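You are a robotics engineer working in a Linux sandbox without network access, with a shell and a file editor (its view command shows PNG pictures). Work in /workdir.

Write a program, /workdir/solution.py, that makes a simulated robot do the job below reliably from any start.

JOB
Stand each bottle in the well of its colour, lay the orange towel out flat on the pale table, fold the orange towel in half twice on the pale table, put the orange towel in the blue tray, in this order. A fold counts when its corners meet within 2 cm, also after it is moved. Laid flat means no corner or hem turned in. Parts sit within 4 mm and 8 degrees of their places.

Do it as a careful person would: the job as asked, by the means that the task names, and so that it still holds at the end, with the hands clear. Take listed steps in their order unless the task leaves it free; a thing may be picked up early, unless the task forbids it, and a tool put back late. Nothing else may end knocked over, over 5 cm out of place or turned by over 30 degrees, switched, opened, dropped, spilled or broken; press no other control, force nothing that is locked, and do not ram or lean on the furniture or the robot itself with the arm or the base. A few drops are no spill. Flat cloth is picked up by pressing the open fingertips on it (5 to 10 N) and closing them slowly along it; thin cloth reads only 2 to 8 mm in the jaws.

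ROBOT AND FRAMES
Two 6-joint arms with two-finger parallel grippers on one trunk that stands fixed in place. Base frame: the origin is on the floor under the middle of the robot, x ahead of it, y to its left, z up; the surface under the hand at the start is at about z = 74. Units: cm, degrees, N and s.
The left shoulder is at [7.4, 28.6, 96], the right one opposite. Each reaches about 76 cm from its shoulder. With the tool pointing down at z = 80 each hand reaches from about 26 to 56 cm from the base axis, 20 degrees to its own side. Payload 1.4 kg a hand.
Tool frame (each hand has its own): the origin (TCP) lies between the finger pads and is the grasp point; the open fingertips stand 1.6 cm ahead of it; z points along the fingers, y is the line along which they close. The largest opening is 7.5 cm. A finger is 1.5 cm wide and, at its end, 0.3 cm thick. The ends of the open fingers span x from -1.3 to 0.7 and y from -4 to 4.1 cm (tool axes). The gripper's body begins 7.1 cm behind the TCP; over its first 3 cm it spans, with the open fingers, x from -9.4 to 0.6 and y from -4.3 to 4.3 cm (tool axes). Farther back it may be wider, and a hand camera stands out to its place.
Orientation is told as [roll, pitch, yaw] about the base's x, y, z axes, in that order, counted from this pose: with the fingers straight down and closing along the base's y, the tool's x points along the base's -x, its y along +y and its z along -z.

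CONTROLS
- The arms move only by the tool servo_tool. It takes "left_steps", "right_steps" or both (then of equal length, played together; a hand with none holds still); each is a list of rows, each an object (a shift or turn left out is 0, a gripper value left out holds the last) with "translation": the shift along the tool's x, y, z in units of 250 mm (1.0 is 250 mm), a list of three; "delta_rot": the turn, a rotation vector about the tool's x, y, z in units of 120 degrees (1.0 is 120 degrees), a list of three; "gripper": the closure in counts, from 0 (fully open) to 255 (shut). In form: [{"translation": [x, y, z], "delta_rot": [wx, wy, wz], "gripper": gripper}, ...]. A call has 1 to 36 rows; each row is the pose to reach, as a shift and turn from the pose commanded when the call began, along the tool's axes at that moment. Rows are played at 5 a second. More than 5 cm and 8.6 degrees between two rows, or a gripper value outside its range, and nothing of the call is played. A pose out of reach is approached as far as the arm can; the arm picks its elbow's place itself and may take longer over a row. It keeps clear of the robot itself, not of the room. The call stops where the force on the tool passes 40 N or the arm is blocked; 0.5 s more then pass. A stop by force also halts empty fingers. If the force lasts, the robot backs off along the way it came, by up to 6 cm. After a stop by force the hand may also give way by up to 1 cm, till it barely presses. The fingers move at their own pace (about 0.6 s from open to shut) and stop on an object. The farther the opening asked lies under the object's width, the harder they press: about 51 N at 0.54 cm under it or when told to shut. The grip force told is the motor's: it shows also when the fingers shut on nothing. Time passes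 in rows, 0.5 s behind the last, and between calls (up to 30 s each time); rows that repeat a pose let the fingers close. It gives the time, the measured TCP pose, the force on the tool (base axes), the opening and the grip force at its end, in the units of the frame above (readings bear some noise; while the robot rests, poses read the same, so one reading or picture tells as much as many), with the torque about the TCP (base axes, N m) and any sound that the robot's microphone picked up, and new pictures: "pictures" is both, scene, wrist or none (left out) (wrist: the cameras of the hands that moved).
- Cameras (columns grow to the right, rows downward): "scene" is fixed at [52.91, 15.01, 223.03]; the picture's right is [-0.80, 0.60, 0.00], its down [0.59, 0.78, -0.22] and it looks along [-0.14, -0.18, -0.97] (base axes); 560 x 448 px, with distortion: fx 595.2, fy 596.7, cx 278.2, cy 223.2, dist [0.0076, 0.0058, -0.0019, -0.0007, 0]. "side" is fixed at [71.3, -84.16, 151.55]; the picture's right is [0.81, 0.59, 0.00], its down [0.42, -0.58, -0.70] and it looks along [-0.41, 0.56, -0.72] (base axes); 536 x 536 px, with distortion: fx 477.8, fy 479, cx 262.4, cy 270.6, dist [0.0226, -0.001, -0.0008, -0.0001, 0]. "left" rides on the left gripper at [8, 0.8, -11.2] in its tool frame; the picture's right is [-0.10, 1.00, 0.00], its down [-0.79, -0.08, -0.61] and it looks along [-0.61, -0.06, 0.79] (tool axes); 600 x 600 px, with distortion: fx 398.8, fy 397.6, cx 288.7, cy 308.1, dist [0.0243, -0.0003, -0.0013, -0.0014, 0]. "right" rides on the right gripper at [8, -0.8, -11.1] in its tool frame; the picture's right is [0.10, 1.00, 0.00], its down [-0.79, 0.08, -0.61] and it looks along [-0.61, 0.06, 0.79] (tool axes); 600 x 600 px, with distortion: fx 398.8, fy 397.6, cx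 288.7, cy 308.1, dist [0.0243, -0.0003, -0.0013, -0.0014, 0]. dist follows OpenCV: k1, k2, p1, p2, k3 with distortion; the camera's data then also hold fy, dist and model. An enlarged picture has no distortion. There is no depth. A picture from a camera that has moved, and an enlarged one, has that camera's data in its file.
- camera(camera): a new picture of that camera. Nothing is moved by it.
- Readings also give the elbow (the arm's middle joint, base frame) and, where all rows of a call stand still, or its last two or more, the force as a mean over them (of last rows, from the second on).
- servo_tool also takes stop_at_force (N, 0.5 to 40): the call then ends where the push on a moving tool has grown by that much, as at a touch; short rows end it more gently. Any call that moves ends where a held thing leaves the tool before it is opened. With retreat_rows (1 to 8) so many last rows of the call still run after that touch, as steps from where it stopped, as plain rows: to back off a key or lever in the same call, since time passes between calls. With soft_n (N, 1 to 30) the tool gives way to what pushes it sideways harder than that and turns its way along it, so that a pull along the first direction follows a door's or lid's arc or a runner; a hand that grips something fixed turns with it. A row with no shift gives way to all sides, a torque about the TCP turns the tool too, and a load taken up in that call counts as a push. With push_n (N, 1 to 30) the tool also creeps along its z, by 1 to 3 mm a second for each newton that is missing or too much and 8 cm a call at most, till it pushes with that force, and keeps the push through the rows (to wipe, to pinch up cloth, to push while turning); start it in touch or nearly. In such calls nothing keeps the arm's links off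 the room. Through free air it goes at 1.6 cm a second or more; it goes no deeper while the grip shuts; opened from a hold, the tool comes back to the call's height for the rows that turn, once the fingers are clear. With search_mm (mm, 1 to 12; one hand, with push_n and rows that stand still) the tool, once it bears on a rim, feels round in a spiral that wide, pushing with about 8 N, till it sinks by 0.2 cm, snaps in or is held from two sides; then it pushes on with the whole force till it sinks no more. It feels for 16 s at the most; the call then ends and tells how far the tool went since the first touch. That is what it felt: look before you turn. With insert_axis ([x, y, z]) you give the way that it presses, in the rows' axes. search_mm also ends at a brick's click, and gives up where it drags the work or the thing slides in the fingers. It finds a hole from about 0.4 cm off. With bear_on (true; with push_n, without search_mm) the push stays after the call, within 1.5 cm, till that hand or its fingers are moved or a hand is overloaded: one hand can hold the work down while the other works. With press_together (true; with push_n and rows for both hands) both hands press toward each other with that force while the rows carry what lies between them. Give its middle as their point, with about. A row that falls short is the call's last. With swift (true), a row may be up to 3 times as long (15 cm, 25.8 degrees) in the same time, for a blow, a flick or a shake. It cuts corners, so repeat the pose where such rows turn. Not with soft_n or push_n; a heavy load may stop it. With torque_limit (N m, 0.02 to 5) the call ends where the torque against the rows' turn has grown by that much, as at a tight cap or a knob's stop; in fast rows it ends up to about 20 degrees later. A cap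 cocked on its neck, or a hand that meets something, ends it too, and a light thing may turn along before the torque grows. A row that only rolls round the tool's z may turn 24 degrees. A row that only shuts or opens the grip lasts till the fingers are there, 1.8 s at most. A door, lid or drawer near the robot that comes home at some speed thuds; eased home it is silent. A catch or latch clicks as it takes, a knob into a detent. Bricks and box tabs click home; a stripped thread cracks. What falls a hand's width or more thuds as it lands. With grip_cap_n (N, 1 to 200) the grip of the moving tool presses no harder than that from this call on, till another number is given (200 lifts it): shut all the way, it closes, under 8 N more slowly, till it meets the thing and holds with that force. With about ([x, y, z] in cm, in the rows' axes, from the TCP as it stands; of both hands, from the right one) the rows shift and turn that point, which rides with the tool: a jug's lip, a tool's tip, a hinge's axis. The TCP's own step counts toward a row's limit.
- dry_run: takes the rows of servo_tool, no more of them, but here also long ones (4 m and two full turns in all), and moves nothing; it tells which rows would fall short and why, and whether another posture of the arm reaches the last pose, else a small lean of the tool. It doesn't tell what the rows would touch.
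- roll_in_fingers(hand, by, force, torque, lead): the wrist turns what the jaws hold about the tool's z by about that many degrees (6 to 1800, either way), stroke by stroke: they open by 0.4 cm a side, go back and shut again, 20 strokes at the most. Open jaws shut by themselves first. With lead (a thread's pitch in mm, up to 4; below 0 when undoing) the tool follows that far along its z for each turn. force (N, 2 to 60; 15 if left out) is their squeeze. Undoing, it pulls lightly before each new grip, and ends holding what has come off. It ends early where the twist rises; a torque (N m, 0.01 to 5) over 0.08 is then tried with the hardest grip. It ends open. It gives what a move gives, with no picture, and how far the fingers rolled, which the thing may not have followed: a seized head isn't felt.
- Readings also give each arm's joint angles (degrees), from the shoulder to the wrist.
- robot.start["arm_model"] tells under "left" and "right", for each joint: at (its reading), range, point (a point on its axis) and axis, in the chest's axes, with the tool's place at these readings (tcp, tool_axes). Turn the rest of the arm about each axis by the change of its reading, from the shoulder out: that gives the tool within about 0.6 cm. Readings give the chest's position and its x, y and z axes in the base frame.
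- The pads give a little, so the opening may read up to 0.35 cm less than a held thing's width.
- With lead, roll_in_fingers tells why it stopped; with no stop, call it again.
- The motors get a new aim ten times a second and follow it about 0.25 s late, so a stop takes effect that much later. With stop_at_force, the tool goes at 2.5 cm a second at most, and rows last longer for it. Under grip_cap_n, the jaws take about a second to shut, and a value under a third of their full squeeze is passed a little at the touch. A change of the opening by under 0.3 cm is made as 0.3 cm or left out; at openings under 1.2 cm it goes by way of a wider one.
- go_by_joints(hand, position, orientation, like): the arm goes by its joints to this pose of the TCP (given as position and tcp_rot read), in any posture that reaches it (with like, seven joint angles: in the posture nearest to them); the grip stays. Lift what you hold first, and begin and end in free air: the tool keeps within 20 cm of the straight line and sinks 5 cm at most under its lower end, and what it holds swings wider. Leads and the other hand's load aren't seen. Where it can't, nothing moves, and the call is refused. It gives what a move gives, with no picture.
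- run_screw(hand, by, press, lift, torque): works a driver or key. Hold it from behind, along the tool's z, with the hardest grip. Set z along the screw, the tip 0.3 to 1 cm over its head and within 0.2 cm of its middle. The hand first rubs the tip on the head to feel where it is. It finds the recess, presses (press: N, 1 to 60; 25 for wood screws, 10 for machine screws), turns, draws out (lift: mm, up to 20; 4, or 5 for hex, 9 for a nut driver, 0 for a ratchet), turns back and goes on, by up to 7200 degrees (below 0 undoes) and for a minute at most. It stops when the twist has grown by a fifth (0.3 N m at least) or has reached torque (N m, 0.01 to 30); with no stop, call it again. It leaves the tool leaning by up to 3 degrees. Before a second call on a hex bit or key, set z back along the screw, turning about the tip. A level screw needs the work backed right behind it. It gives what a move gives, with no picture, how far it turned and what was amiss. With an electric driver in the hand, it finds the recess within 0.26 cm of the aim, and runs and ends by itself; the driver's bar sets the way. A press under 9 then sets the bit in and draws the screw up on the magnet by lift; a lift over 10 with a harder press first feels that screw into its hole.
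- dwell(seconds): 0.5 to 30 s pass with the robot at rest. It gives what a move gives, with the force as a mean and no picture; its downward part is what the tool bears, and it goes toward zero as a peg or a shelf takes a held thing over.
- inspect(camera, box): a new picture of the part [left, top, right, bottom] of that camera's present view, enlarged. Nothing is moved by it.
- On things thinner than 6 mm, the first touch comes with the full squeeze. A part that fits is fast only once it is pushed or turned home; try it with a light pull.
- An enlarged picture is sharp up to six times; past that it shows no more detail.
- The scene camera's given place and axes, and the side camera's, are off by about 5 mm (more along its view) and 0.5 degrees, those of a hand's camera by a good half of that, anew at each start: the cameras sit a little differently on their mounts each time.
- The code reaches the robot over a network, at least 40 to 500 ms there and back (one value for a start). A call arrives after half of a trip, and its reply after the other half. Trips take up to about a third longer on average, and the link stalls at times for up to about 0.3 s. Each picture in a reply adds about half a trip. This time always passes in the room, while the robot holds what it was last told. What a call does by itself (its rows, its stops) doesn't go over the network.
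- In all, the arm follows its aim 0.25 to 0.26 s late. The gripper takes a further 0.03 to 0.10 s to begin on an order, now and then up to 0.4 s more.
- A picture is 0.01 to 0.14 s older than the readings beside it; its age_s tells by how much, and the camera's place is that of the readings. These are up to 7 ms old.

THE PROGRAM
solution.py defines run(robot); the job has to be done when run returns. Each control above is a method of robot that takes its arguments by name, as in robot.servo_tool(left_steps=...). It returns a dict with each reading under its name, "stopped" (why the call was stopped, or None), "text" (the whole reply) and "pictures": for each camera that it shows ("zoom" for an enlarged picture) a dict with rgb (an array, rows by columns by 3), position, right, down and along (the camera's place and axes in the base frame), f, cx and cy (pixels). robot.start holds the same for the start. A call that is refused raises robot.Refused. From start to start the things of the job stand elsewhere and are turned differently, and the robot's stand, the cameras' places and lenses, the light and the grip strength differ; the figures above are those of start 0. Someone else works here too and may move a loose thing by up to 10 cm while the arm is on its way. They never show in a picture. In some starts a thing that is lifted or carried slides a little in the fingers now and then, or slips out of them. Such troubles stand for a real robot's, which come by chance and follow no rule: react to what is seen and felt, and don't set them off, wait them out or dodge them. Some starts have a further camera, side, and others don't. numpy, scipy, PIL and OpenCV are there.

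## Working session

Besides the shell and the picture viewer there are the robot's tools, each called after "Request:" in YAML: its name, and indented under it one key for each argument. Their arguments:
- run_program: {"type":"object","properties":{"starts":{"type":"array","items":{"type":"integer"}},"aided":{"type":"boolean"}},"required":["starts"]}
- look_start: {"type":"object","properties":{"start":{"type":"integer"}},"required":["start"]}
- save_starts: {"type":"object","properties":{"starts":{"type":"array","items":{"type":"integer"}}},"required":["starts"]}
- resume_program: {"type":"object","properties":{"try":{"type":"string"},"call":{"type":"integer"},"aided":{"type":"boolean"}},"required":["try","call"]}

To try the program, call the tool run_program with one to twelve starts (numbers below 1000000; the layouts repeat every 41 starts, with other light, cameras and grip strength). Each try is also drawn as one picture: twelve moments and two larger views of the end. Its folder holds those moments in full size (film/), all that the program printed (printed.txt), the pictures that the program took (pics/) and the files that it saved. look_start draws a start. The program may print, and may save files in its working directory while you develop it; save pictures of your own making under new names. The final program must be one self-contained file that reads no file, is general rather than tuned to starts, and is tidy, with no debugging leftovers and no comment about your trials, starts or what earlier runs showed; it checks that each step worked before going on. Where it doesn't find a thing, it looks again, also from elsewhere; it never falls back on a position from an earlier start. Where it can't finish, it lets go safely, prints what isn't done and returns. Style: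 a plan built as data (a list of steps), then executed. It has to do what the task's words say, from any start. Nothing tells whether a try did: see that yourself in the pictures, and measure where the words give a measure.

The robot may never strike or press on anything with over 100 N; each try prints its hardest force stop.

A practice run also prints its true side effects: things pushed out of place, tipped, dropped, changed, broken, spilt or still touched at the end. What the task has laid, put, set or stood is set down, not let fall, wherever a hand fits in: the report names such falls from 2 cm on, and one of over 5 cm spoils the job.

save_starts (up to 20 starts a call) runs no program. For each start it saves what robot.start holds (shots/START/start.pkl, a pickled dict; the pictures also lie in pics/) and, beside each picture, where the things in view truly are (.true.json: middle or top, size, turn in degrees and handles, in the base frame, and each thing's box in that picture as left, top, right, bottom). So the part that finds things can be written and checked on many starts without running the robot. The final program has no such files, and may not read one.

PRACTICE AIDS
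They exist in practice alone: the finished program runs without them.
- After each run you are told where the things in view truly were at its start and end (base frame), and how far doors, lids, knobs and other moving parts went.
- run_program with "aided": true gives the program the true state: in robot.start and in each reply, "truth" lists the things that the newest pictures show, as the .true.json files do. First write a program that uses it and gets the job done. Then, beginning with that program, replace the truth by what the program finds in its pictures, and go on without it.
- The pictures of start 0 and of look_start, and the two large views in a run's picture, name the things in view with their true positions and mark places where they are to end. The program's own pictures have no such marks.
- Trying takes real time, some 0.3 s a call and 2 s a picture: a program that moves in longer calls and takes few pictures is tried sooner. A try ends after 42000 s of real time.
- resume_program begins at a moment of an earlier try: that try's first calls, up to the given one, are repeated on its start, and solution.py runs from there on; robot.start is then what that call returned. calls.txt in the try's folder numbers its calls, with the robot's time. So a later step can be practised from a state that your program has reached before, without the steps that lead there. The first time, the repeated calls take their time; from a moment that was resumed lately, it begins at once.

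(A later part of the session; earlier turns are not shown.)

```bash
cd /workdir && cat src/p6_cloth.py src/tcommon.py src/tfold.py src/t13.py src/res.py; cat dev/b1.py dev/lg.sh dev/m.py dev/v.py dev/build.py dev/fake.py dev/mkres.py
```

```text
# ---------------------------------------------------------------- handling cloth

EMPTY_JAWS = 0.12

# The middle of the open jaws, the bearing of the line along which they close, their opening, and
# whether the finger that stands toward that bearing stays put, so that it drags no cloth.
Pinch = namedtuple("Pinch", "point across opening anchored tilt", defaults=[5.5, True, 0.0])
Grasp = namedtuple("Grasp", "pinch pose")


def best_pair(poses, costs):
    """The least cost for one or both hands, and the index of the pose that each takes for it."""
    total = next(iter(costs.values()))
    if len(poses) == 1:
        return total.min(), {hand: total.argmin() for hand in poses}
    few = {hand: np.argsort(costs[hand])[:60] for hand in HANDS}
    (left, radii), (right, _) = (arm_balls(hand, chosen(poses[hand], few[hand]), HAND_ROOM)
                                 for hand in HANDS)
    gap = norm(left[:, None, :, None] - right[None, :, None]) - radii[:, None] - radii
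    total = (costs["left"][few["left"], None] + costs["right"][few["right"]]
             + tightness(gap.min((2, 3))))
    picks = np.unravel_index(total.argmin(), total.shape)
    return total.min(), {hand: few[hand][k] for hand, k in zip(HANDS, picks)}


def plan_grasps(rig, pinches, obstacles, freedom=15.0, hands=None, then=None):
    """The cost and the grasps for one or two pinches, each given to the hand that suits it.

    freedom tells how far the jaws may turn, and then is a motion that is to follow.
    """
    off, flip, lean = combinations(freedom * np.arange(-3, 4) / 1.5, (90, -90), range(-30, 41, 10))
    plans = []
    for order in [hands] if hands else itertools.permutations(HANDS, len(pinches)):
        poses, costs = {}, {}
        for hand, pinch, motion in zip(order, pinches, then or [None] * 2):
            low = tip_pose(at_height(pinch.point, TABLE_Z),
                           attitude(pinch.across + flip + off, lean, -np.sign(flip) * pinch.tilt))
            other = rig.arms[opposite(hand)].aim if hands and len(hands) == 1 else None
            cost = (off / freedom) ** 2 + (lean / 25) ** 2 + sum(
                awkwardness(rig, hand, shifted(low, z * UP), obstacles, pinch.opening, other) / 2
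                for z in (0, 7, TRAVEL_Z - TABLE_Z))
            if motion:
                later = awkwardness(rig, hand, Pose(placed(motion, low.p), motion.R @ low.R), obstacles)
                change = np.hypot(np.subtract.outer(off + flip, off + flip),
                                  np.subtract.outer(lean, lean))
                cost += np.minimum((later + (change / 20) ** 2).min(1), 30)
            poses[hand], costs[hand] = low, cost
        cost, picks = best_pair(poses, costs)
        plans.append((cost, {hand: Grasp(pinch, chosen(poses[hand], picks[hand]))
                             for hand, pinch in zip(order, pinches)}))
    return min(plans, key=lambda plan: plan[0])


def hover(rig, grasps, obstacles):
    approach(rig, {hand: shifted(grasp.pose, (TRAVEL_Z - TABLE_Z) * UP)
                   for hand, grasp in grasps.items()}, obstacles,
             opening=max(grasp.pinch.opening for grasp in grasps.values()))


def pinch_cloth(rig, grasps, thickness=0.6):
    """From above: press the open fingertips on the cloth, close them along it and lift it."""
    rig.travel({hand: [shifted(grasp.pose, (thickness + z) * UP) for z in (2.5, 1, 0)]
                for hand, grasp in grasps.items()}, loaded=True)
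    for hand, (pinch, pose) in grasps.items():
        widths = np.r_[[pinch.opening] * 2, np.arange(pinch.opening, 1.2, -0.5), 0]
        drift = pinch.anchored * at_height(pose.R[:, 1], 0) * np.sign(pose.R[:, 1] @ heading(pinch.across)) / 2
        # Rows in which the hand stands still would each wait for the fingers.
        way = [shifted(pose, thickness * UP + drift * (pinch.opening - width)
                       + 0.12 * (1 - k % 2) * pose.R[:, 0]) for k, width in enumerate(widths)]
        press = {"push_n": 6, "insert_axis": (-UP @ pose.R).tolist()}
        if rig.move({hand: way}, opening=widths, **press):
            rig.set_jaws([hand], 0.0, **press)
    rig.travel({hand: [Pose(rig.arms[hand].pose.p + 4 * UP, grasp.pose.R)]
                for hand, grasp in grasps.items()}, speed=8)
    check_hold(rig, grasps)


def check_hold(rig, hands):
    for hand in hands:
        if rig.arms[hand].opening < EMPTY_JAWS:
            raise Trouble(f"the {hand} hand holds no cloth")


TILTS = combinations(*[range(-105, 106, 15)] * 3).T
TILTS = TILTS[norm(TILTS) <= 106]


def carry(rig, stations, obstacles, **options):
    """Lead held cloth through stations.

    A station is ({hand: the fingertip's place with the tool's axes}, how far these may turn).
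    """
    poses = {hand: arm.aim for hand, arm in rig.arms.items()}
    ways = {hand: [] for hand in stations[0][0]}
    for tips, freedom in stations:
        between = unit(tips["left"].p - tips["right"].p) if len(tips) > 1 else np.zeros(3)
        turned = (norm(TILTS) ** 2 - 0.75 * (TILTS @ between) ** 2) / freedom ** 2
        choices, costs = {}, {}
        for hand, tip in tips.items():
            choices[hand] = tip_pose(tip.p, turn_by(TILTS) @ tip.R)
            motion = norm(inverse(hand, choices[hand]) - inverse(hand, poses[hand]))
            other = None if len(tips) > 1 else poses[opposite(hand)]
            costs[hand] = (turned + (motion / 120) ** 2
                           + awkwardness(rig, hand, choices[hand], obstacles, other=other))
        cost, picks = best_pair(choices, costs)
        if np.isinf(cost):
            raise Trouble("the cloth cannot be carried there")
        for hand in tips:
            poses[hand] = chosen(choices[hand], picks[hand])
            ways[hand].append(poses[hand])
        dbg("  carry", [(h[0], tips[h].p, TILTS[picks[h]]) for h in tips], cost)  #dbg
    stopped = rig.move(ways, loaded=len(ways) > 1, **options)
    if stopped and (stopped == OUT_OF_REACH or "stop_at_force" not in options):
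        raise Trouble(stopped)
    check_hold(rig, ways)


def let_go(rig, hands, obstacles):
    rig.set_jaws(hands, [1.5, 2.5, 3.5], loaded=True)
    raise_hands(rig, obstacles, hands)


def motion_between(a, b):
    R = b.R @ a.R.T
    return Pose(b.p - R @ a.p, R)


def holds_in(line, grasps):
    """The fingertips' places and the tools' axes in the frame of the line that they hold."""
    return {hand: Pose(local(line, placed(grasp.pose, FINGERTIP)), line.R.T @ grasp.pose.R)
            for hand, grasp in grasps.items()}


def station(holds, line, ahead, height, freedom):
    """The station at which the held line is so far ahead of a line on the table and above it."""
    return {hand: Pose(placed(line, hold.p + [ahead, 0, height]), line.R @ hold.R)
            for hand, hold in holds.items()}, freedom


def laying(holds, line, length, drag, height):
    """Stations that set hanging cloth down, free end first, and draw it back to the line."""
    return [station(holds, line, length + drag, length + 1.5, 45),
            station(holds, line, 0.75 * length + drag / 3, 0.8 * length, 45),
            station(holds, line, 0.35 * length, 0.4 * length + 1, 30),
            station(holds, line, 0, height, 15)]


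AREA=np.array([[18,-42,74],[72,-42,74],[72,15,74],[18,15,74.]])
def corners(rig,side=True):
    rig.look(AREA)
    if side: rig.call('inspect',camera='side',box=[170,60,430,320])
    t=truth('orange towel');dbg('towel',{k:v for k,v in t.items() if k not in('name','box','corners')});return np.array(t['own_corners'])
def true_obstacles():
    o=[]
    for n,t in _S['truth'].items():
        if 'foot_top_z' in t and t['tilt']<20: o.append(Box(Pose(np.array(t['centre'])-OFF,turn('z',t['yaw'])),np.array(t['size'])/2,0.))
    return o
def side_zoom(rig,p,r=8):
    if 'side' not in _S: _S['side']=rig.call('camera',camera='side')['pictures']['side']
    v=View.of(_S['side']);px=v.pixel(p+circle(r));c=px.mean(0);s=max(np.ptp(px,axis=0).max()/2,45)
    rig.call('inspect',camera='side',box=[int(c[0]-s),int(c[1]-s),int(c[0]+s),int(c[1]+s)])
    t=truth('orange towel');dbg('towel',t['own_corners'],t['top_z'],t['lies_open']);return np.array(t['own_corners'])
def wrist_zoom(rig,h): rig.call('inspect',camera=h,box=[140,100,440,400])
def take(rig,P,O,show=True):
    # P: hand -> (centre, inward direction, preferred yaw)
    poses={}
    for h,(p,d,yaw) in P.items():
        lean=np.arange(-30,41,10);R=attitude(yaw,lean);cost=(lean/25)**2+awkwardness(rig,h,tip_pose(at_height(p,74),R),O,6.)+awkwardness(rig,h,tip_pose(at_height(p,88),R),O,6.)
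        poses[h]=tip_pose(at_height(p,74),R[cost.argmin()]);dbg(h,cost.min(),lean[cost.argmin()])
    hover(rig,poses,O);pinch_cloth(rig,poses,{h:P[h][1] for h in P})
    if show:
        for h in P: wrist_zoom(rig,h)
    return poses
OFF=np.array([1.25,.55,0]);GRID=Grid((18,-35),(60,8),4).points().reshape(-1,3)
def tc(): return np.array(truth('orange towel')['own_corners'])-OFF
def G(p,across,opening,anch,yaw,lean=0,side=0): return Grasp(Pinch(p,across,opening,anch),tip_pose(at_height(p,74),attitude(yaw,lean,side)))
def fold_over(rig,O,F,width,length,layers,target,drag=0):
    a=bearing(F.R[:,0])
    P=[Pinch(placed(F,[1.15,s*(width/2-.95),0]),a-30*s,5.5,True,8.*(layers-1)) for s in (1,-1)]
    then=[motion_between(frame(p.point,0),frame(placed(F,[length-drag-4.7,s*(width/2-1.3),3]),65*s)) for p,s in zip(P,(1,-1))]
    cost,gr=plan_grasps(rig,P,O,15.,then=then);dbg(cost,{h:(yaw_of(g.pose.R),g.pose.R[:,2]) for h,g in gr.items()})
    S={h:np.sign(local(F,g.pinch.point)[1]) for h,g in gr.items()}
    hover(rig,gr,O)
    try: pinch_cloth(rig,gr,.6*layers)
    finally:
        for h in gr: wrist_zoom(rig,h)
    dbg(tc().ravel(),[x.tip for x in rig.arms.values()])
    def st(E,x,z,share):
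        T={}
        for h,s in S.items():
            now=(bearing(gr[h].pose.R[:,1])-a+90)%180-90
            T[h]=Pose(placed(E,[x,(width/2-1.2)*s,z]),turn('z',share*(38*s-now))@gr[h].pose.R)
        return T,25
    if drag: carry(rig,[st(F,3,8,0),st(F,4,18,.2),st(F,6,31,.4)],O,speed=14)
    else: carry(rig,[st(F,4,7,.1),st(F,8,11,.3),st(F,13,12,.5)],O,speed=12)
    side_zoom(rig,placed(F,[8,0,12]),22)
    E=target()
    carry(rig,([st(F,5,23,.5),st(E,-15,15,.6)] if drag else [])+[st(E,-9,8,.8),st(E,-4.7,2.5+.5*layers,1)],O,speed=10)
    for h in gr: wrist_zoom(rig,h)
    dbg(tc().ravel(),[x.tip for x in rig.arms.values()])
    out={h:heading(bearing(E.R[:,0])+40*s) for h,s in S.items()}
    rig.move({h:[shifted(rig.arms[h].aim,out[h]*k) for k in (.5,1,1.5,2)] for h in HANDS},opening=[1.5,2.5,3.5,4.5],loaded=True)
    rig.move({h:[shifted(rig.arms[h].aim,out[h]*1.5+4*UP)] for h in HANDS},speed=8)
    for h in gr: wrist_zoom(rig,h)
    raise_hands(rig,O);clear_view(rig,GRID);corners(rig,False);side_zoom(rig,placed(E,[-9,0,0]),19)
def edge(l,r): return frame(at_height((l+r)/2,74),bearing(l-r)-90)
def run(robot):
    rig=resumed_rig(robot);O=true_obstacles()
    try:
        c=at_height(tc(),74);A=frame(c.mean(0),bearing(c[0]+c[1]-c[2]-c[3]));B=frame([47.5,-13,74],0)
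        def P(F,z): return {h:tip_pose(placed(F,[1,11*s,z]),F.R@attitude(-40*s,14)) for h,s in HANDS.items()}
        approach(rig,P(A,12),O,opening=7.);rig.travel({h:[P(A,3)[h],P(A,.6)[h]] for h in HANDS},loaded=True)
        rig.move({h:[P(A,.6)[h]]*3+[P(B,.6)[h]] for h in HANDS},push_n=2,speed=4)
        raise_hands(rig,O);clear_view(rig,GRID);corners(rig,False);dbg('READY')
        fold_a(rig,O)
    except Trouble as e: print('trouble',e);corners(rig)
def fold_a(rig,O):
        c=at_height(tc(),74);F=frame((c[2]+c[3])/2,bearing(c[2]-c[3])-90);a=bearing(F.R[:,0])
        gr={'left':G(c[2]+1.5*heading(a-40),a-35,5.5,True,a-125),'right':G(c[3]+1.5*heading(a+40),a+30,5.5,True,a+118)}
        hover(rig,gr,O);pinch_cloth(rig,gr)
        for h in gr: wrist_zoom(rig,h)
        def st(F,x,z,half,turned): return {h:Pose(placed(F,[x,half*s,z]),turn('z',turned*s)@gr[h].pose.R) for h,s in HANDS.items()},25
        for half in (13,13.5,14): carry(rig,[st(F,3,5,half,0)],O,speed=6);dbg('span',norm(rig.arms['left'].tip-rig.arms['right'].tip),[x.force for x in rig.arms.values()])
        carry(rig,[st(F,4,18,13.7,15),st(F,4,34,13.7,35)],O,speed=14);side_zoom(rig,placed(F,[5,0,25]),22)
        carry(rig,[st(F,3,24,13.7,35)],O,speed=14);side_zoom(rig,placed(F,[5,0,15]),22)
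        c=at_height(tc(),74);E=frame((c[1]+c[0])/2,bearing(c[1]-c[0])-90)
        carry(rig,[st(E,-15,15,13.7,45),st(E,-7,8,13.7,60),st(E,-2,3,13.7,75)],O,speed=10)
        for h in gr: wrist_zoom(rig,h)
        dbg(tc(),[x.tip for x in rig.arms.values()])
        out={h:heading(bearing(E.R[:,0])+40*s) for h,s in HANDS.items()}
        rig.move({h:[shifted(rig.arms[h].aim,out[h]*k) for k in (.5,1,1.5,2)] for h in HANDS},opening=[1.5,2.5,3.5,4.5],loaded=True)
        for h in gr: wrist_zoom(rig,h)
        rig.move({h:[shifted(rig.arms[h].aim,out[h]*1.5+4*UP)] for h in HANDS},speed=8)
        for h in gr: wrist_zoom(rig,h)
        raise_hands(rig,O);clear_view(rig,GRID);corners(rig,False);side_zoom(rig,placed(E,[-11,0,0]),19)

import base64
def resumed_rig(robot):
    cal=pickle.loads(base64.b64decode('gASVJQMAAAAAAAB9lCiMBmVycm9yc5R9lCiMBGxlZnSUjBZudW1weS5fY29yZS5tdWx0aWFycmF5lIwMX3JlY29uc3RydWN0lJOUjAVudW1weZSMB25kYXJyYXmUk5RLAIWUQwFilIeUUpQoSwFLEIWUaAeMBWR0eXBllJOUjAJmOJSJiIeUUpQoSwOMATyUTk5OSv////9K/////0sAdJRiiUOAfo8TIe2x4j8FEEUZWSfQv8EMwivTaeE/EgI2gYYy8D8h/yfPuGkKwDRLegezywXAEI7FsPNIsz+71lGbeuXgP1HV1DF94OI/ex7cyLUbwj+72/idnMTTP+Zt0E9PuYS/yaZEDNuOrr+PIx2dBlmsv03RcxboxMK/nnlZfkvKqT+UdJRijAVyaWdodJRoBmgJSwCFlGgLh5RSlChLAUsQhZRoE4lDgPnu3E907/u/CIQxT4WH2z9XgBonLrPaP9ArSTfy5ARAdcSpSwNH/j/jISF2wRrpvzMSakIdiqG/ZEfQSQIh4T+vsrIdntXnP5H1VfZbZcE/sM0OGHmcxb8xSeR/qtGwP14HrV8pQba/tkLABamX07+GxieohUaxv+ydewGjYmi/lHSUYnWMBXNjZW5llGgGaAlLAIWUaAuHlFKUKEsBSwOFlGgTiUMY+XAYpyiCT0Di1nYZOI09QBK213EFW2xAlHSUYmgGaAlLAIWUaAuHlFKUKEsBSwNLA4aUaBOJQ0gG/s45XvDpv7l9NLeiu+E/7eFGPwE9yL+YU6U4oL3iP1RjcLVHi+g/l+aIe9fG0L8AAAAAAAAAAIqw4emVstS/uY0G8BZI7r+UdJRihpSMB2JhbGFuY2WUfZQoaB9oBmgJSwCFlGgLh5RSlChLAUsDhZRoE4lDGOETxCSCSPQ/PqUpoUqQ9D++T+ENSavzP5R0lGJoA2gGaAlLAIWUaAuHlFKUKEsBSwOFlGgTiUMYYy3eWyox8j8u/FUfJvvyPzYcVZmyAPM/lHSUYmgYaAZoCUsAhZRoC4eUUpQoSwFLA4WUaBOJQxgNoUVOWXrzP6W4a694e/Q/22gvyGBL9D+UdJRidXUu'))
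    start=dict(robot.dwell(seconds=0.5));start['pictures']={}
    for c in ('left','right','scene'):
        o=robot.camera(camera=c);start['pictures'][c]=o['pictures'][c];_take_truth(o)
    class Proxy:
        def __getattr__(self,k): return start if k=='start' else getattr(robot,k)
    rig=Rig(Proxy());_S['n']=4
    for h,a in rig.arms.items(): a.errors=cal['errors'][h]
    rig.scene.pose=Pose(*cal['scene']);rig.balance=cal['balance'];save_cal(rig)
    return rig
# offline: bottle plans from truth on all saved starts
import sys,time; sys.path.insert(0,'/workdir/dev')
from fake import *
import common
def true_room(s):
    T=common.truth(s);room=Room();h=T['white bottle holder']
    room.holder=Holder(frame(np.array(h['centre'])+1.4*UP,h['yaw']),dict(zip(COLOURS,WELLS)))
    b=T['small project board'];room.board=frame(at_height(b['centre'],74),b['yaw'])
    v=View.of(load(s)['pictures']['scene']);v.balance=WOOD/wood_grain(v)[2];room.wall=find_wall(v)
    t=T.get('blue tray') or T.get('towel tray')
    if t: room.tray=frame(at_height(t.get('centre',t.get('top')),74),t['yaw']+90)
    for c in COLOURS:
        t=T.get(c+' treatment bottle')
        if not t: continue
        if t['centre'][2]>77: room.bottles[c]=frame(at_height(t['centre'],74.9),0)
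        else:
            d=t['yaw']+90
            if heading(d)@(np.array(t['centre'])-b['centre'])<0: d+=180
            room.bottles[c]=lying_pose(at_height(t['centre'],74),d)
    return room
if __name__=='__main__':
    class Stop(Exception): pass
    def pick(rig,room,colour,tr): room.bottles[colour]=tr.place;raise Stop
    sol.fetch_bottle=pick;sol.part_bottles=lambda *a:out.append('PART');out=[]
    sol.dbg=lambda *a:out.append('%s%s %.1f%s %d%s'%(a[0][0],a[1][0],a[2],'' if a[3]=='left' else 'R',round(np.degrees(np.arccos(np.clip(-a[4][2],-1,1)))),'n' if a[5]<4 else ''))
    for s in map(int,sys.argv[1:]) if sys.argv[1:] else range(30):
        room=true_room(s);rig=Rig(Fake(s));out.clear();t=time.time()
        for c in sorted(room.bottles,key=lambda c:not stands(room.bottles[c])):
            for k in range(3):
                if room.seated(c): break
                try: (insert_bottle if stands(room.bottles[c]) else right_bottle)(rig,room,c)
                except Stop: pass
                except Trouble as e: out.append(str(e));break
        print(s,'wall %.0f'%room.wall.p[1],' | '.join(out),'%.1fs'%(time.time()-t))
#!/bin/bash
# lg.sh run [from to]: log lines between two calls
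awk -v a=${2:-0} -v b=${3:-9999} '{n=substr($1,2)+0; if ($0 ~ /^\[[0-9]+ /) keep=(n>=a&&n<=b); if (keep) print}' /workdir/runs/$1/log.txt | sed "s/np.float64//g; s/array//g; s/, 'insert_axis': \[[^]]*\]//; s/; the commanded pose is now the measured one//; s/  */ /g; s/\[ /[/g" | sed -E 's/([0-9]\.[0-9]{2})[0-9]+/\1/g' | cut -c1-${W:-230}
#!/usr/bin/env python3
# m.py rundir cols size names...
import sys,glob,cv2
sys.path.insert(0,'/workdir/dev')
from common import *
d=sorted(glob.glob('/workdir/runs/'+sys.argv[1]+'*'))[0];cols=int(sys.argv[2]);size=int(sys.argv[3])
fs=[]
for n in sys.argv[4:]:
    fs+=sorted(glob.glob(f'{d}/pics/{n}*.png')+glob.glob(f'{d}/{n}*.png')+glob.glob(f'{d}/{n}*.jpg'))
montage([cv2.imread(f)[:,:,::-1] for f in fs],cols,'/workdir/viz/a.jpg',[os.path.basename(f)[:-4] for f in fs],size)
print(len(fs),'pictures')
#!/usr/bin/env python3
# v.py run cols size first last [name]: views from views.pkl
import sys,glob,cv2
sys.path.insert(0,'/workdir/dev')
from common import *
def views(run):
    import sol
    out=[]
    with open(f'/workdir/runs/{run}/views.pkl','rb') as f:
        while True:
            try: d=pickle.load(f)
            except EOFError: break
            v=sol.View(cv2.imdecode(d['jpg'],1),d['K'],sol.Pose(*d['pose']));v.balance=d['balance'];v.n=d['n'];v.name=d['name'];v.truth=d['truth'];v.tools={h:sol.Pose(*p) for h,p in d['tools'].items()};v.openings=d['openings'];out.append(v)
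    return out
if __name__=='__main__':
    a=sys.argv;V=[v for v in views(a[1]) if int(a[4])<=v.n<=int(a[5]) and (len(a)<7 or v.name in a[6:])]
    montage([v.rgb for v in V],int(a[2]),'/workdir/viz/a.jpg',[v.n for v in V],int(a[3]));print(len(V))
import sys,glob,re
src=''.join(open(f).read() for f in sorted(glob.glob('/workdir/src/p[0-9]*.py')))
if sys.argv[1:]==['final']:
    src=''.join(l for l in src.splitlines(True) if not l.rstrip().endswith('#dbg')).rstrip()+'\n'
else:
    open('/workdir/dev/sol.py','w').write(src+'\ndef dbg(*a):\n    if VERBOSE: print(*a)\nVERBOSE=False\ndef dbg_img(*a): pass\ndef dbg_view(*a): pass\ndef dbg_move(*a): pass\ndef truth(n): return None\ndef save_cal(r): pass\nnp.set_printoptions(precision=2,suppress=True,linewidth=200)\n')
    src+=open('/workdir/src/dbg.py').read()
    for t in sys.argv[1:]: src+=open(f'/workdir/src/{t}.py').read()
compile(src,'solution.py','exec')
open('/workdir/solution.py','w').write(src);print(len(src.splitlines()),'lines')
# offline stand-in for the robot: ideal servo, no physics
from sol import *
import sol,pickle
from common import load
class Fake:
    class Refused(Exception): pass
    def __init__(s,start): s.start=load(start);s.r={k:v for k,v in s.start.items() if k!='pictures'};s.t=0;s.hold=0.3
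    def servo_tool(s,**k):
        for h in HANDS:
            st=k.get(h+'_steps')
            if not st: continue
            assert len(st)<=36
            p=np.array(s.r[h+'_position'],float);R=turn('xyz',s.r[h+'_tcp_rot'])@FINGERS_DOWN;lp,lR=p,R
            for row in st:
                q,Q=p+R@np.array(row['translation'])*25,R@turn_by(np.array(row['delta_rot'])*120)
                assert norm(q-lp)<5 and norm(turn_vector(lR.T@Q))<8.6,(norm(q-lp),norm(turn_vector(lR.T@Q)))
                j=inverse(h,Pose(q,Q));sl=np.minimum(j-JOINT_RANGE[:,0],JOINT_RANGE[:,1]-j).min();cl=clearance(h,Pose(q,Q),[],4.)
                if sl<-.5 or cl<-.2: print('  !!',h,q,j,'slack %.1f clear %.1f'%(sl,cl))
                lp,lR=q,Q
                if 'gripper' in row: s.r[h+'_grip_width']=max(s.hold,7.5*(1-row['gripper']/255))
            s.r[h+'_position']=lp;s.r[h+'_tcp_rot']=Rotation.from_matrix(lR@FINGERS_DOWN).as_euler('xyz',degrees=True);n=len(st)
        s.t+=n/5+.5
        return dict(s.r,stopped=None,text='',time=s.t)
import sys,pickle,base64
b=base64.b64encode(open(f'/workdir/runs/{sys.argv[1]}/cal.pkl','rb').read()).decode()
open('/workdir/src/res.py','w').write(f'''
import base64
def resumed_rig(robot):
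    cal=pickle.loads(base64.b64decode({b!r}))
    start=dict(robot.dwell(seconds=0.5));start['pictures']={{}}
    for c in ('left','right','scene'):
        o=robot.camera(camera=c);start['pictures'][c]=o['pictures'][c];_take_truth(o)
    class Proxy:
        def __getattr__(self,k): return start if k=='start' else getattr(robot,k)
    rig=Rig(Proxy());_S['n']=4
    for h,a in rig.arms.items(): a.errors=cal['errors'][h]
    rig.scene.pose=Pose(*cal['scene']);rig.balance=cal['balance'];save_cal(rig)
    return rig
''')
```

```bash
cd /workdir && cat dev/common.py && ls runs | tail -30 && for s in 0 7 15 17; do echo == $s; cat runs/028_start$s/printed.txt | head -20; done
```

```text
import pickle,json,glob,os,numpy as np,cv2
def load(s): return pickle.load(open(f'/workdir/shots/{s}/start.pkl','rb'))
def truth(s):
    T={}
    for f in glob.glob(f'/workdir/shots/{s}/pics/*.true.json'):
        for t in json.load(open(f))['things']: T[t['name']]=t
    return T
def montage(ims,cols,path,labels=None,size=None):
    ims=[np.ascontiguousarray(i) for i in ims]
    if size: ims=[cv2.resize(i,(int(i.shape[1]*size/max(i.shape[:2])),int(i.shape[0]*size/max(i.shape[:2]))),interpolation=cv2.INTER_AREA) for i in ims]
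    h=max(i.shape[0] for i in ims);w=max(i.shape[1] for i in ims)
    rows=(len(ims)+cols-1)//cols
    M=np.zeros((rows*h,cols*w,3),np.uint8)
    for k,i in enumerate(ims):
        i=i.copy()
        if labels: cv2.putText(i,str(labels[k]),(5,20),0,0.6,(255,255,0),2)
        M[k//cols*h:k//cols*h+i.shape[0],k%cols*w:k%cols*w+i.shape[1]]=i
    cv2.imwrite(path,M[:,:,::-1])
008_start22
009_start22
010_start22
011_start22
012_start22
013_start22
014_start22
015_start22
016_start22
017_start22
018_start22
019_start22
020_start22
021_start22
022_start22
023_start22
024_start22
025_start22
026_start22
027_start0
027_start22
027_start7
028_start0
028_start15
028_start17
028_start21
028_start22
028_start23
028_start5
028_start7
== 0
stand the red bottle in its well: the red bottle lies where no hand can take it
stand the red bottle in its well: the red bottle lies where no hand can take it
stand the red bottle in its well: the red bottle lies where no hand can take it
stand the green bottle in its well: the green bottle lies where no hand can take it
stand the green bottle in its well: the green bottle lies where no hand can take it
stand the green bottle in its well: the green bottle lies where no hand can take it
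[False, True, True, True, False]
== 7
stand the green bottle in its well: the bottle holder is not where it was
stand the green bottle in its well: the bottle holder is not where it was
stand the green bottle in its well: the bottle holder is not where it was
stand the yellow bottle in its well: the yellow bottle lies where no hand can take it
stand the yellow bottle in its well: the yellow bottle lies where no hand can take it
stand the yellow bottle in its well: the yellow bottle lies where no hand can take it
stand the blue bottle in its well: the blue bottle lies where no hand can take it
stand the blue bottle in its well: the blue bottle lies where no hand can take it
stand the blue bottle in its well: the blue bottle lies where no hand can take it
[True, True, False, False, False]
== 15
stand the red bottle in its well: the red bottle lies where no hand can take it
stand the red bottle in its well: the red bottle lies where no hand can take it
stand the red bottle in its well: the red bottle lies where no hand can take it
stand the blue bottle in its well: the blue bottle lies where no hand can take it
stand the blue bottle in its well: the blue bottle lies where no hand can take it
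stand the blue bottle in its well: the blue bottle lies where no hand can take it
[False, True, True, False, True]
== 17
Traceback (most recent call last):
  File "solution.py", line 1638, in run
    calibrate(rig);save_cal(rig)
    ~~~~~~~~~^^^^^
  File "solution.py", line 808, in calibrate
    rig.travel({hand: [Pose(at_height(shoulder(hand) + (reach + 2 * again)
    ~~~~~~~~~~^^^^^^^^^^^^^^^^^^^^^^^^^^^^^^^^^^^^^^^^^^^^^^^^^^^^^^^^^^^^
  File "solution.py", line 466, in travel
    raise Trouble(stopped)
<run_path>.Trouble: out of reach
```

```bash
cd /workdir && python3 - <<'E'
import re
s=open('dev/b1.py').read()
i=s.index("if __name__")
s=s[:i]+'''if __name__=='__main__':
    for s in map(int,sys.argv[1:]) if sys.argv[1:] else range(30):
        room=true_room(s);rig=Rig(Fake(s));out=[];t=time.time()
        for c in bottle_order(room):
            if c not in room.bottles: continue
            for k in range(4):
                if stands(room.bottles[c]):
                    places=stacked([Pose(room.well(c)-WELL_DEPTH*UP,turn('z',y)) for y in YAWS])
                    cost,tr=plan_transfer(rig,room,c,range(-40,41,10),YAWS,5.2,places);tag='I'
                else:
                    cost,tr=plan_righting(rig,room,c);tag='S' if tr and stands(tr.place) else 'L'
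                if np.isinf(cost): out.append('%s%s INF'%(tag,c[0]));break
                out.append('%s%s %.1f%s %d%s'%(tag,c[0],cost,'' if tr.hand=='left' else 'R',round(np.degrees(np.arccos(np.clip(-tr.grip.R[2,2],-1,1)))),'n' if tr.opening<4 else ''))
                room.bottles[c]=tr.place
                if tag=='I': break
        print(s,'wall %.0f'%room.wall.p[1],' | '.join(out),'%.1fs'%(time.time()-t))
'''
open('dev/b1.py','w').write(s)
E
python3 dev/build.py tb && python3 dev/b1.py 0 7 15 21 5; W=200 dev/lg.sh 028_start17 0 30 | tail -20
```

```text
1641 lines
0 wall 48 Ip 1.2 0 | Iy 1.2 0 | Ib 1.8 0 | Lr INF | Lg INF 1.3s
7 wall 49 Ir 3.9 30 | Ip 2.0 10 | Ig 1.2 0 | Ly INF | Lb INF 1.4s
15 wall 49 Ip 1.9 0 | Iy 1.2 0 | Ig 6.1 30 | Lr INF | Lb INF 2.0s
21 wall 49 Ip 1.2 0 | Sy 2.6R 48 | Iy 1.4 0 | Sb 2.5R 48 | Ib 1.2 0 | Lr INF | Lg INF 1.6s
5 wall 51 Ib 1.3 0 | Ig 1.2 0 | Lr INF | Sp 2.5R 48 | Ip 1.2 0 | Ly INF 2.0s
[1 1s] mv l tip [25.42 9.94 98.93] err [-0.01 -0. 0. ] 0.01 F [-0.2 1.2 -0.1] w 7.5 
[1 1s] mv r tip [25.37 -10.16 99.84] err [0. 0. 0.] 0.0 F [0.1 0.3 -0.5] w 7.5 
[2 4s] mv l tip [19.06 7.5 97.97] err [0.06 0.01 -0.06] 0.2 F [1.4 -1.5 1.6] w 7.5 
[2 4s] mv r tip [22.7 -49.93 98.22] err [-0. -0. 0.19] 0.4 F [-1.1 0.2 -0.3] w 7.5 
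[7 8s] mv l tip [31.05 15.57 92.34] err [-0.04 -0.05 -0.07] 0.17 F [3.3 -2.1 1.3] w 0.0 
[7 8s] mv r tip [31.05 -15.65 92.55] err [-0.04 -0.03 0.14] 0.17 F [-3.3 -1.1 -0.1] w 0.0 
[9 8s] calibration [1, 1] [0.42 1.01 1.36 0.02] cost 19.75
[10 11s] mv l tip [44.46 16.14 89.54] err [-0. 0.08 0.14] 0.42 F [-5.6 1.6 -1.8] w 0.0 ['right hand out of reach, approached as far as the arm can: row 3 (row 3: joint 4 at its end (1 is at the should
[10 11s] mv r tip [44.35 -15.99 89.86] err [-0.15 0.08 0.43] 0.81 F [-1.5 0. 0.9] w 0.0 ['right hand out of reach, approached as far as the arm can: row 3 (row 3: joint 4 at its end (1 is at the shoul
```

```bash
cd /workdir && cat > /tmp/a.py <<'E'
import sys; sys.path.insert(0,'/workdir/dev')
from b1 import *
room=true_room(15);rig=Rig(Fake(15));colour='red'
print(load(15)['arm_model']['left'])
near=room.bottles[colour].p;print(room.bottles[colour])
places,costs=free_places(room,colour,near,False);print(len(costs))
for hand in HANDS:
    l=reach_cost(rig, hand, joined(places, Pose(4.6 * UP, attitude(0, 48))),room.obstacles(but=[colour]), 5.0);print(hand,np.isfinite(l).sum(),l.min())
for lean in range(60,121,15):
  for sign,spin in ((1,0),(-1,180)):
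    g=Pose(np.tile(3*UP,(1,1)),attitude([spin],sign*lean));pk=joined(room.bottles[colour],g)
    print(lean,spin,pk.R[0,:,2],[reach_cost(rig,h,pk,room.obstacles(but=[colour]),5.0) for h in HANDS],clearance('left',pk,room.obstacles(but=[colour]),5.0),rig.arms['left'].slack(pk),rig.arms['left'].slack(aloft(pk)))
E
python3 /tmp/a.py; grep -h "row 3" runs/028_start17/log.txt | head -1
```

```text
{'at': [44.81, 18.55, 0.0, 84.28, 76.97, 89.8, 44.67], 'range': [[-148.0, 173.0], [-88.0, 118.0], [0.0, 0.0], [2.0, 175.0], [-88.0, 88.0], [2.0, 178.0], [-118.0, 118.0]], 'point': [[6.0, 30.0, -4.09], [7.42, 28.59, 0.0], [7.42, 28.59, 0.0], [13.37, 22.67, 25.03], [31.27, 4.89, 25.44], [34.09, 2.09, 18.05], [31.29, 4.86, 14.51]], 'axis': [[0.0, 0.0, -1.0], [0.7048, 0.7094, 0.0], [0.0, 0.0, 0.0], [0.7048, 0.7094, 0.0], [0.7048, 0.7094, 0.0], [0.7094, -0.7048, 0.0035], [0.0, 0.0049, 1.0]], 'slides': [False, False, False, False, False, False, False], 'tcp': [26.89, 4.81, 1.41], 'tool_axes': [[-1.0, 0.0024, 0.0], [0.0024, 1.0, -0.0049], [0.0, -0.0049, -1.0]]}
Pose(p=array([29.69, 13.32, 75.45]), R=array([[-0.  , -0.07, -1.  ],
       [ 0.  , -1.  ,  0.07],
       [-1.  ,  0.  ,  0.  ]]))
1008
left 0 inf
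right 0 inf
60 0 [ 0.5  -0.03 -0.87] [array([inf]), array([inf])] [-2.84] [-8.69] [-8.69]
60 180 [ 0.5  -0.03 -0.87] [array([inf]), array([inf])] [-5.15] [22.58] [40.42]
75 0 [ 0.26 -0.02 -0.97] [array([inf]), array([inf])] [-1.34] [-14.45] [-14.45]
75 180 [ 0.26 -0.02 -0.97] [array([inf]), array([inf])] [-3.47] [34.72] [41.47]
90 0 [ 0.  0. -1.] [array([inf]), array([4.48])] [0.3] [-21.26] [-21.26]
90 180 [ 0.  0. -1.] [array([inf]), array([inf])] [-0.87] [48.21] [29.17]
105 0 [-0.26  0.02 -0.97] [array([inf]), array([inf])] [2.48] [-28.48] [-28.48]
105 180 [-0.26  0.02 -0.97] [array([inf]), array([inf])] [-0.55] [46.36] [16.51]
120 0 [-0.5   0.03 -0.87] [array([inf]), array([inf])] [2.33] [-35.74] [-35.74]
120 180 [-0.5   0.03 -0.87] [array([inf]), array([inf])] [-1.15] [29.16] [3.59]
[10 11s]    mv l tip [44.46 16.14 89.54] err [-0.    0.08  0.14] 0.42 F [-5.6  1.6 -1.8] w 0.0   ['right hand out of reach, approached as far as the arm can: row 3 (row 3: joint 4 at its end (1 is at the shoulder); short by 0.6 cm and 1.0 degrees)']
```

```bash
cd /workdir && cat > /tmp/a.py <<'E'
import sys; sys.path.insert(0,'/workdir/dev')
from b1 import *
room=true_room(15);rig=Rig(Fake(15));colour='red'
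b=lying_pose(np.array([50,0,74.]),180)
for lean in range(30,121,6):
  print(lean,end=' ')
  for sign,spin in ((1,0),(-1,180)):
    g=Pose(np.tile(4.6*UP,(1,1)),attitude([spin],sign*lean));pk=joined(b,g)
    print(spin,pk.R[0,:,2],pk.R[0,:,0],clearance('left',pk,[],5.0),rig.arms['left'].slack(pk),rig.arms['left'].slack(aloft(pk)),end=' | ')
  print()
places,costs=free_places(room,colour,b.p,False)
print(places.p[:3],places.R[:2])
P=joined(places, Pose(4.6 * UP, attitude(0, 48)));print(P.p.shape,P.R.shape)
print((rig.arms['left'].slack(P)>1.5).sum(),(rig.arms['left'].slack(aloft(P))>1.5).sum(),(clearance('left',P,room.obstacles(but=[colour]),5.)>.15).sum())
print(np.unique(np.round(placed(chosen(places,0),4*UP)),axis=0))
print(np.unique(np.round((places.p+4*places.R[:,:,2])),axis=0)[:,:2].tolist())
E
python3 /tmp/a.py
```

```text
30 0 [ 0.87 -0.   -0.5 ] [ 0.5  -0.    0.87] [-3.28] [-32.76] [-32.76] | 180 [ 0.87 -0.   -0.5 ] [-0.5   0.   -0.87] [-2.41] [51.06] [51.06] | 
36 0 [ 0.81 -0.   -0.59] [ 0.59 -0.    0.81] [-2.17] [-29.2] [-29.2] | 180 [ 0.81 -0.   -0.59] [-0.59  0.   -0.81] [-0.82] [54.69] [54.69] | 
42 0 [ 0.74 -0.   -0.67] [ 0.67 -0.    0.74] [-1.04] [-26.46] [-26.46] | 180 [ 0.74 -0.   -0.67] [-0.67  0.   -0.74] [0.77] [58.49] [58.49] | 
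48 0 [ 0.67 -0.   -0.74] [ 0.74 -0.    0.67] [0.1] [-24.45] [-24.45] | 180 [ 0.67  0.   -0.74] [-0.74  0.   -0.67] [2.34] [62.38] [58.85] | 
54 0 [ 0.59 -0.   -0.81] [ 0.81 -0.    0.59] [1.23] [-23.09] [-23.09] | 180 [ 0.59  0.   -0.81] [-0.81  0.   -0.59] [3.87] [63.75] [48.64] | 
60 0 [ 0.5  -0.   -0.87] [ 0.87 -0.    0.5 ] [2.36] [-22.28] [-22.28] | 180 [ 0.5   0.   -0.87] [-0.87  0.   -0.5 ] [5.35] [55.83] [38.09] | 
66 0 [ 0.41 -0.   -0.91] [ 0.91 -0.    0.41] [3.46] [-21.96] [-21.96] | 180 [ 0.41  0.   -0.91] [-0.91  0.   -0.41] [6.77] [46.53] [25.54] | 
72 0 [ 0.31 -0.   -0.95] [ 0.95 -0.    0.31] [4.52] [-22.06] [-22.06] | 180 [ 0.31  0.   -0.95] [-0.95  0.   -0.31] [7.24] [35.1] [-6.7] | 
78 0 [ 0.21 -0.   -0.98] [ 0.98 -0.    0.21] [5.52] [-22.53] [-22.53] | 180 [ 0.21  0.   -0.98] [-0.98  0.   -0.21] [7.35] [19.02] [-6.69] | 
84 0 [ 0.1  -0.   -0.99] [ 0.99 -0.    0.1 ] [6.47] [-23.33] [-23.33] | 180 [ 0.1   0.   -0.99] [-0.99  0.   -0.1 ] [7.39] [-6.7] [-6.68] | 
90 0 [ 0.  0. -1.] [ 1. -0.  0.] [7.35] [-24.43] [-24.43] | 180 [ 0.  0. -1.] [-1.  0.  0.] [7.35] [-6.69] [-7.04] | 
96 0 [-0.1   0.   -0.99] [ 0.99 -0.   -0.1 ] [7.39] [-25.8] [-25.8] | 180 [-0.1   0.   -0.99] [-0.99  0.    0.1 ] [6.47] [-6.68] [-11.03] | 
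102 0 [-0.21  0.   -0.98] [ 0.98 -0.   -0.21] [7.35] [-27.41] [-27.41] | 180 [-0.21  0.   -0.98] [-0.98  0.    0.21] [5.52] [-6.66] [-15.01] | 
108 0 [-0.31  0.   -0.95] [ 0.95 -0.   -0.31] [7.24] [-29.25] [-29.25] | 180 [-0.31  0.   -0.95] [-0.95  0.    0.31] [4.52] [-6.65] [-19.] | 
114 0 [-0.41  0.   -0.91] [ 0.91 -0.   -0.41] [6.77] [-31.29] [-31.29] | 180 [-0.41  0.   -0.91] [-0.91  0.    0.41] [3.46] [-9.49] [-23.02] | 
120 0 [-0.5   0.   -0.87] [ 0.87 -0.   -0.5 ] [5.35] [-33.53] [-33.53] | 180 [-0.5   0.   -0.87] [-0.87  0.    0.5 ] [2.36] [-13.86] [-27.07] | 
[[19.   -6.   75.45]
 [19.54 -8.   75.45]
 [21.   -9.46 75.45]] [[[ 0.    0.    1.  ]
  [ 0.    1.    0.  ]
  [-1.    0.    0.  ]]

 [[ 0.   -0.5   0.87]
  [ 0.    0.87  0.5 ]
  [-1.    0.    0.  ]]]
(1008, 3) (1008, 3, 3)
352 276 0
[-6. 23. 75.]
[[23.0, -6.0], [23.0, -3.0], [23.0, -0.0], [23.0, 3.0], [23.0, 6.0], [23.0, 9.0], [23.0, 12.0], [23.0, 15.0], [23.0, 18.0], [23.0, 21.0], [23.0, 24.0], [23.0, 27.0], [23.0, 30.0], [23.0, 33.0], [23.0, 36.0], [23.0, 39.0], [23.0, 42.0], [26.0, -6.0], [26.0, -3.0], [26.0, 0.0], [26.0, 3.0], [26.0, 6.0], [26.0, 9.0], [26.0, 12.0], [26.0, 15.0], [29.0, -6.0], [29.0, -3.0], [29.0, 0.0], [29.0, 3.0], [29.0, 6.0], [32.0, -6.0], [32.0, -3.0], [32.0, 0.0], [32.0, 3.0], [35.0, -6.0], [35.0, -3.0], [35.0, 0.0], [35.0, 3.0], [38.0, -6.0], [38.0, -3.0], [38.0, 0.0], [38.0, 3.0], [41.0, -6.0], [41.0, -3.0], [41.0, 0.0], [41.0, 3.0], [44.0, -6.0], [44.0, -3.0], [44.0, 0.0], [44.0, 3.0], [47.0, -6.0], [47.0, -3.0], [47.0, 0.0], [47.0, 3.0], [47.0, 6.0], [50.0, -6.0], [50.0, -3.0], [50.0, 0.0], [50.0, 3.0], [50.0, 6.0], [53.0, -6.0], [53.0, -3.0], [53.0, -0.0], [53.0, 3.0], [53.0, 6.0], [53.0, 39.0], [53.0, 42.0], [56.0, -6.0], [56.0, -3.0], [56.0, 0.0], [56.0, 3.0], [56.0, 6.0], [56.0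, 9.0], [56.0, 12.0], [56.0, 15.0], [56.0, 18.0], [56.0, 21.0], [56.0, 24.0], [56.0, 27.0], [56.0, 30.0], [56.0, 33.0], [56.0, 36.0], [56.0, 39.0], [56.0, 42.0]]
```

```bash
cd /workdir && python3 - <<'E'
s=open('src/p5_bottles.py').read()
s=s.replace('''    later = np.min([reach_cost(rig, hand, joined(places, Pose(4.6 * UP, attitude(0, 48))),
                               room.obstacles(but=[colour]), 5.0) + (hand == "right")
                    for hand in HANDS], axis=0)''','''    later = np.min([reach_cost(rig, hand, joined(places, Pose(4.6 * UP, R)),
                               room.obstacles(but=[colour]), 5.0) + (hand == "right")
                    for hand in HANDS for R in (attitude(0, 54), attitude(180, -48))], axis=0)''')
open('src/p5_bottles.py','w').write(s)
s=open('src/p1_base.py').read()
s=s.replace('''    def slack(self, pose):
        """Degrees left before the first joint comes to its end; below 0 is out of reach."""
        q = self.joints_for(pose)
        return np.minimum(q - JOINT_RANGE[:, 0], JOINT_RANGE[:, 1] - q).min(-1)
''','''    def slack(self, pose):
        return joint_slack(self.joints_for(pose))

    def command(self, pose):
        """The pose to tell the motors so that the tool truly comes to this one, or nearest."""
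        return forward(self.hand, np.clip(self.joints_for(pose), *(JOINT_RANGE + [0.3, -0.3]).T))
''')
s=s.replace('''def joint_errors(q, errors):''','''def joint_slack(q):
    """Degrees left before the first joint comes to its end; below 0 is out of reach."""
    return np.minimum(q - JOINT_RANGE[:, 0], JOINT_RANGE[:, 1] - q).min(-1)


def joint_errors(q, errors):''')
s=s.replace('''        least = min(0, self.slack(a), self.slack(b)) - 1
        for way in (straight, Pose(line, swung.R)):
            if self.slack(way).min() >= least:''','''        least = min(0.2, joint_slack(qa), joint_slack(qb)) - 0.1
        for way in (straight, Pose(line, swung.R)):
            if joint_slack(inverse(self.hand, way)).min() >= least:''')
s=s.replace('''            return arm.between(now[hand], forward(hand, arm.joints_for(goal)),
                               np.linspace(0, 1, count + 1))''','''            return arm.between(now[hand], arm.command(goal), np.linspace(0, 1, count + 1))''')
s=s.replace("[forward(hand, arm.joints_for(pose)) for pose in poses])","[arm.command(pose) for pose in poses])")
open('src/p1_base.py','w').write(s)
E
python3 dev/build.py tb && python3 dev/b1.py
```

```text
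1647 lines
0 wall 48 Ip 1.2 0 | Iy 1.2 0 | Ib 1.8 0 | Lr INF | Lg INF 1.7s
1 wall 50 Ir 1.2 0 | Iy 1.2 0 | Ib 1.2 0 | Lp 4.3 105 | Sp 1.1 48 | Ip 2.7 10 | Lg 2.7 105 | Sg 0.8 48 | Ig 1.2 0 3.1s
2 wall 50 Ir 1.2 0 | Iy 1.2 0 | Ig 1.2 0 | Lp 2.7 105 | Sp 0.7 48 | Ip 2.0 20 | Lb 2.9 105 | Sb 0.7 48 | Ib 2.0 20 3.2s
3 wall 46 Ir 1.2 0 | Ip 1.6 0 | Iy 1.2 0 | Ig 1.2 0 | Lb 1.5 90 | Sb 0.6 48 | Ib 2.1 20 3.0s
4 wall 50 Ir 1.2 0 | Ib 1.5 10 | Ig 1.3 0 | Lp 2.6 105 | Sp 0.4 48 | Ip 1.3 0 | Ly 2.8 105 | Sy 0.6 48 | Iy 1.5 10 3.5s
5 wall 51 Ib 1.3 0 | Ig 1.2 0 | Lr 3.0 105 | Sr 0.5 48 | Ir 1.3 0 | Sp 2.5R 48 | Ip 1.2 0 | Ly 2.2 105 | Sy 0.6 48 | Iy 2.0 20 3.3s
6 wall 59 Ir 1.2 0 | Ip 1.2 0 | Iy 1.2 0 | Ig 1.2 0 | Lb 2.2 105 | Sb 0.4 48 | Ib 2.0 20 2.7s
7 wall 49 Ir 3.9 30 | Ip 2.0 10 | Ig 1.2 0 | Ly 2.1 105 | Sy 0.5 48 | Iy 1.3 0 | Lb 3.1 105 | Sb 0.5 48 | Ib 1.6 10 3.6s
8 wall 51 Ir 1.2 0 | Iy 1.2 0 | Ib 1.2 0 | Ig 1.2 0 | Lp 4.8 105 | Sp 1.2 48 | Ip 2.0 10 2.0s
9 wall 45 Ip 1.2 0 | Iy 1.2 0 | Ib 1.2 0 | Ig 1.2 0 | Lr 4.3 105 | Sr 0.4 48 | Ir 2.1 10 2.6s
10 wall 50 Ir 1.2 0 | Ib 1.2 0 | Ig 1.2 0 | Lp 3.1 105 | Sp 0.4 48 | Ip 1.2 0 | Ly 1.8 105 | Sy 0.6 48 | Iy 1.5 10 3.6s
11 wall 49 Ir 1.3 0 | Ip 1.3 0 | Iy 1.2 0 | Ib 1.2 0 | Ig 1.2 0 1.1s
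12 wall 50 Ip 1.2 0 | Iy 1.2 0 | Ig 1.2 0 | Lr 3.3 105 | Sr 0.9 48 | Ir 1.2 0 | Lb 1.0 90 | Sb 0.6 48 | Ib 1.5 10 3.8s
13 wall 50 Ir 1.2 0 | Iy 2.4 0 | Ig 1.2 0 | Lp 3.0 105 | Sp 0.5 48 | Ip 1.5 10 | Lb 3.3 105 | Sb 0.5 48 | Ib 1.5 10 3.2s
14 wall 49 Ir 1.8 10 | Ip 1.5 10 | Iy 1.2 0 | Ib 1.2 0 | Ig 1.2 0 1.1s
15 wall 49 Ip 1.9 0 | Iy 1.2 0 | Ig 6.1 30 | Lr 1.7 105 | Sr 0.5 48 | Ir 1.2 0 | Lb 2.4 105 | Sb 0.4 48 | Ib 2.1 20 3.0s
16 wall 53 Ir 1.2 0 | Ib 1.2 0 | Lp 2.4 105 | Sp 0.7 48 | Ip 1.4 0 | Sy 2.5R 48 | Iy 2.0 10 | Lg 2.3 105 | Sg 0.4 48 | Ig 1.2 0 3.5s
17 wall 60 Iy 1.3 0 | Ig 1.2 0 | Lr 0.8 90 | Sr 0.8 48 | Ir 1.2 0 | Lp 3.1 105 | Sp 0.4 48 | Ip 2.1 20 | Lb 0.7 90 | Sb 0.4 48 | Ib 2.1 20 4.9s
18 wall 45 Ir 1.2 0 | Ip 1.2 0 | Iy 1.2 0 | Lb 3.9 105 | Sb 0.4 48 | Ib 1.6 0 | Lg 3.6 105 | Sg 0.5 48 | Ig 1.3 0 3.6s
19 wall 59 Ir 1.9 10 | Ip 1.2 0 | Iy 1.5 0 | Ib 1.2 0 | Ig 1.2 0 0.9s
20 wall 56 Ir 1.5 10 | Ib 1.2 0 | Ig 1.2 0 | Lp 3.6 105 | Sp 0.6 48 | Ip 1.2 0 | Sy 2.7R 48 | Iy 2.0 0 2.3s
21 wall 49 Ip 1.2 0 | Sy 2.6R 48 | Iy 1.4 0 | Sb 2.5R 48 | Ib 1.2 0 | Lr INF | Lg INF 2.0s
22 wall 50 Ip 1.2 0 | Iy 1.2 0 | Ib 1.2 0 | Ig 2.9 30 | Lr 3.1 105 | Sr 0.4 48 | Ir 1.3 0 2.4s
23 wall 45 Ip 1.2 0 | Iy 1.2 0 | Ib 1.2 0 | Lr 2.6 105 | Sr 0.9 48 | Ir 1.9 10 | Lg 3.4 105 | Sg 0.6 48 | Ig 1.2 0 2.9s
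24 wall 50 Ir 1.7 10 | Ip 1.7 10 | Iy 1.3 0 | Ig 1.2 0 | Lb 2.3 105 | Sb 0.5 48 | Ib 1.6 10 1.9s
25 wall 55 Ir 1.2 0 | Iy 1.2 0 | Ig 1.2 0 | Lp 2.6 105 | Sp 0.4 48 | Ip 1.6 10 | Lb 2.2 105 | Sb 0.4 48 | Ib 1.5 10 4.0s
26 wall 46 Ir 1.2 0 | Ip 1.2 0 | Iy 1.3 0 | Ib 1.2 0 | Lg 4.3 105 | Sg 0.4 48 | Ig 1.8 10 2.2s
27 wall 61 Ir 1.2 0 | Iy 1.2 0 | Ig 1.3 0 | Sp 2.9 54 | Ip 1.9 10 | Lb 0.2 90 | Sb 0.5 48 | Ib 1.9 10 3.1s
28 wall 51 Ir 1.2 0 | Ib 1.2 0 | Lp 3.4 105 | Sp 0.8 48 | Ip 1.4 0 | Ly 3.3 105 | Sy 0.7 48 | Iy 1.5 10 | Sg 2.5R 48 | Ig 1.2 0 2.9s
29 wall 60 Ip 1.2 0 | Ib 1.2 0 | Ig 1.2 0 | Lr 1.6 105 | Sr 0.8 48 | Ir 1.2 0 | Ly 2.4 105 | Sy 0.9 48 | Iy 2.8 20 2.9s
```

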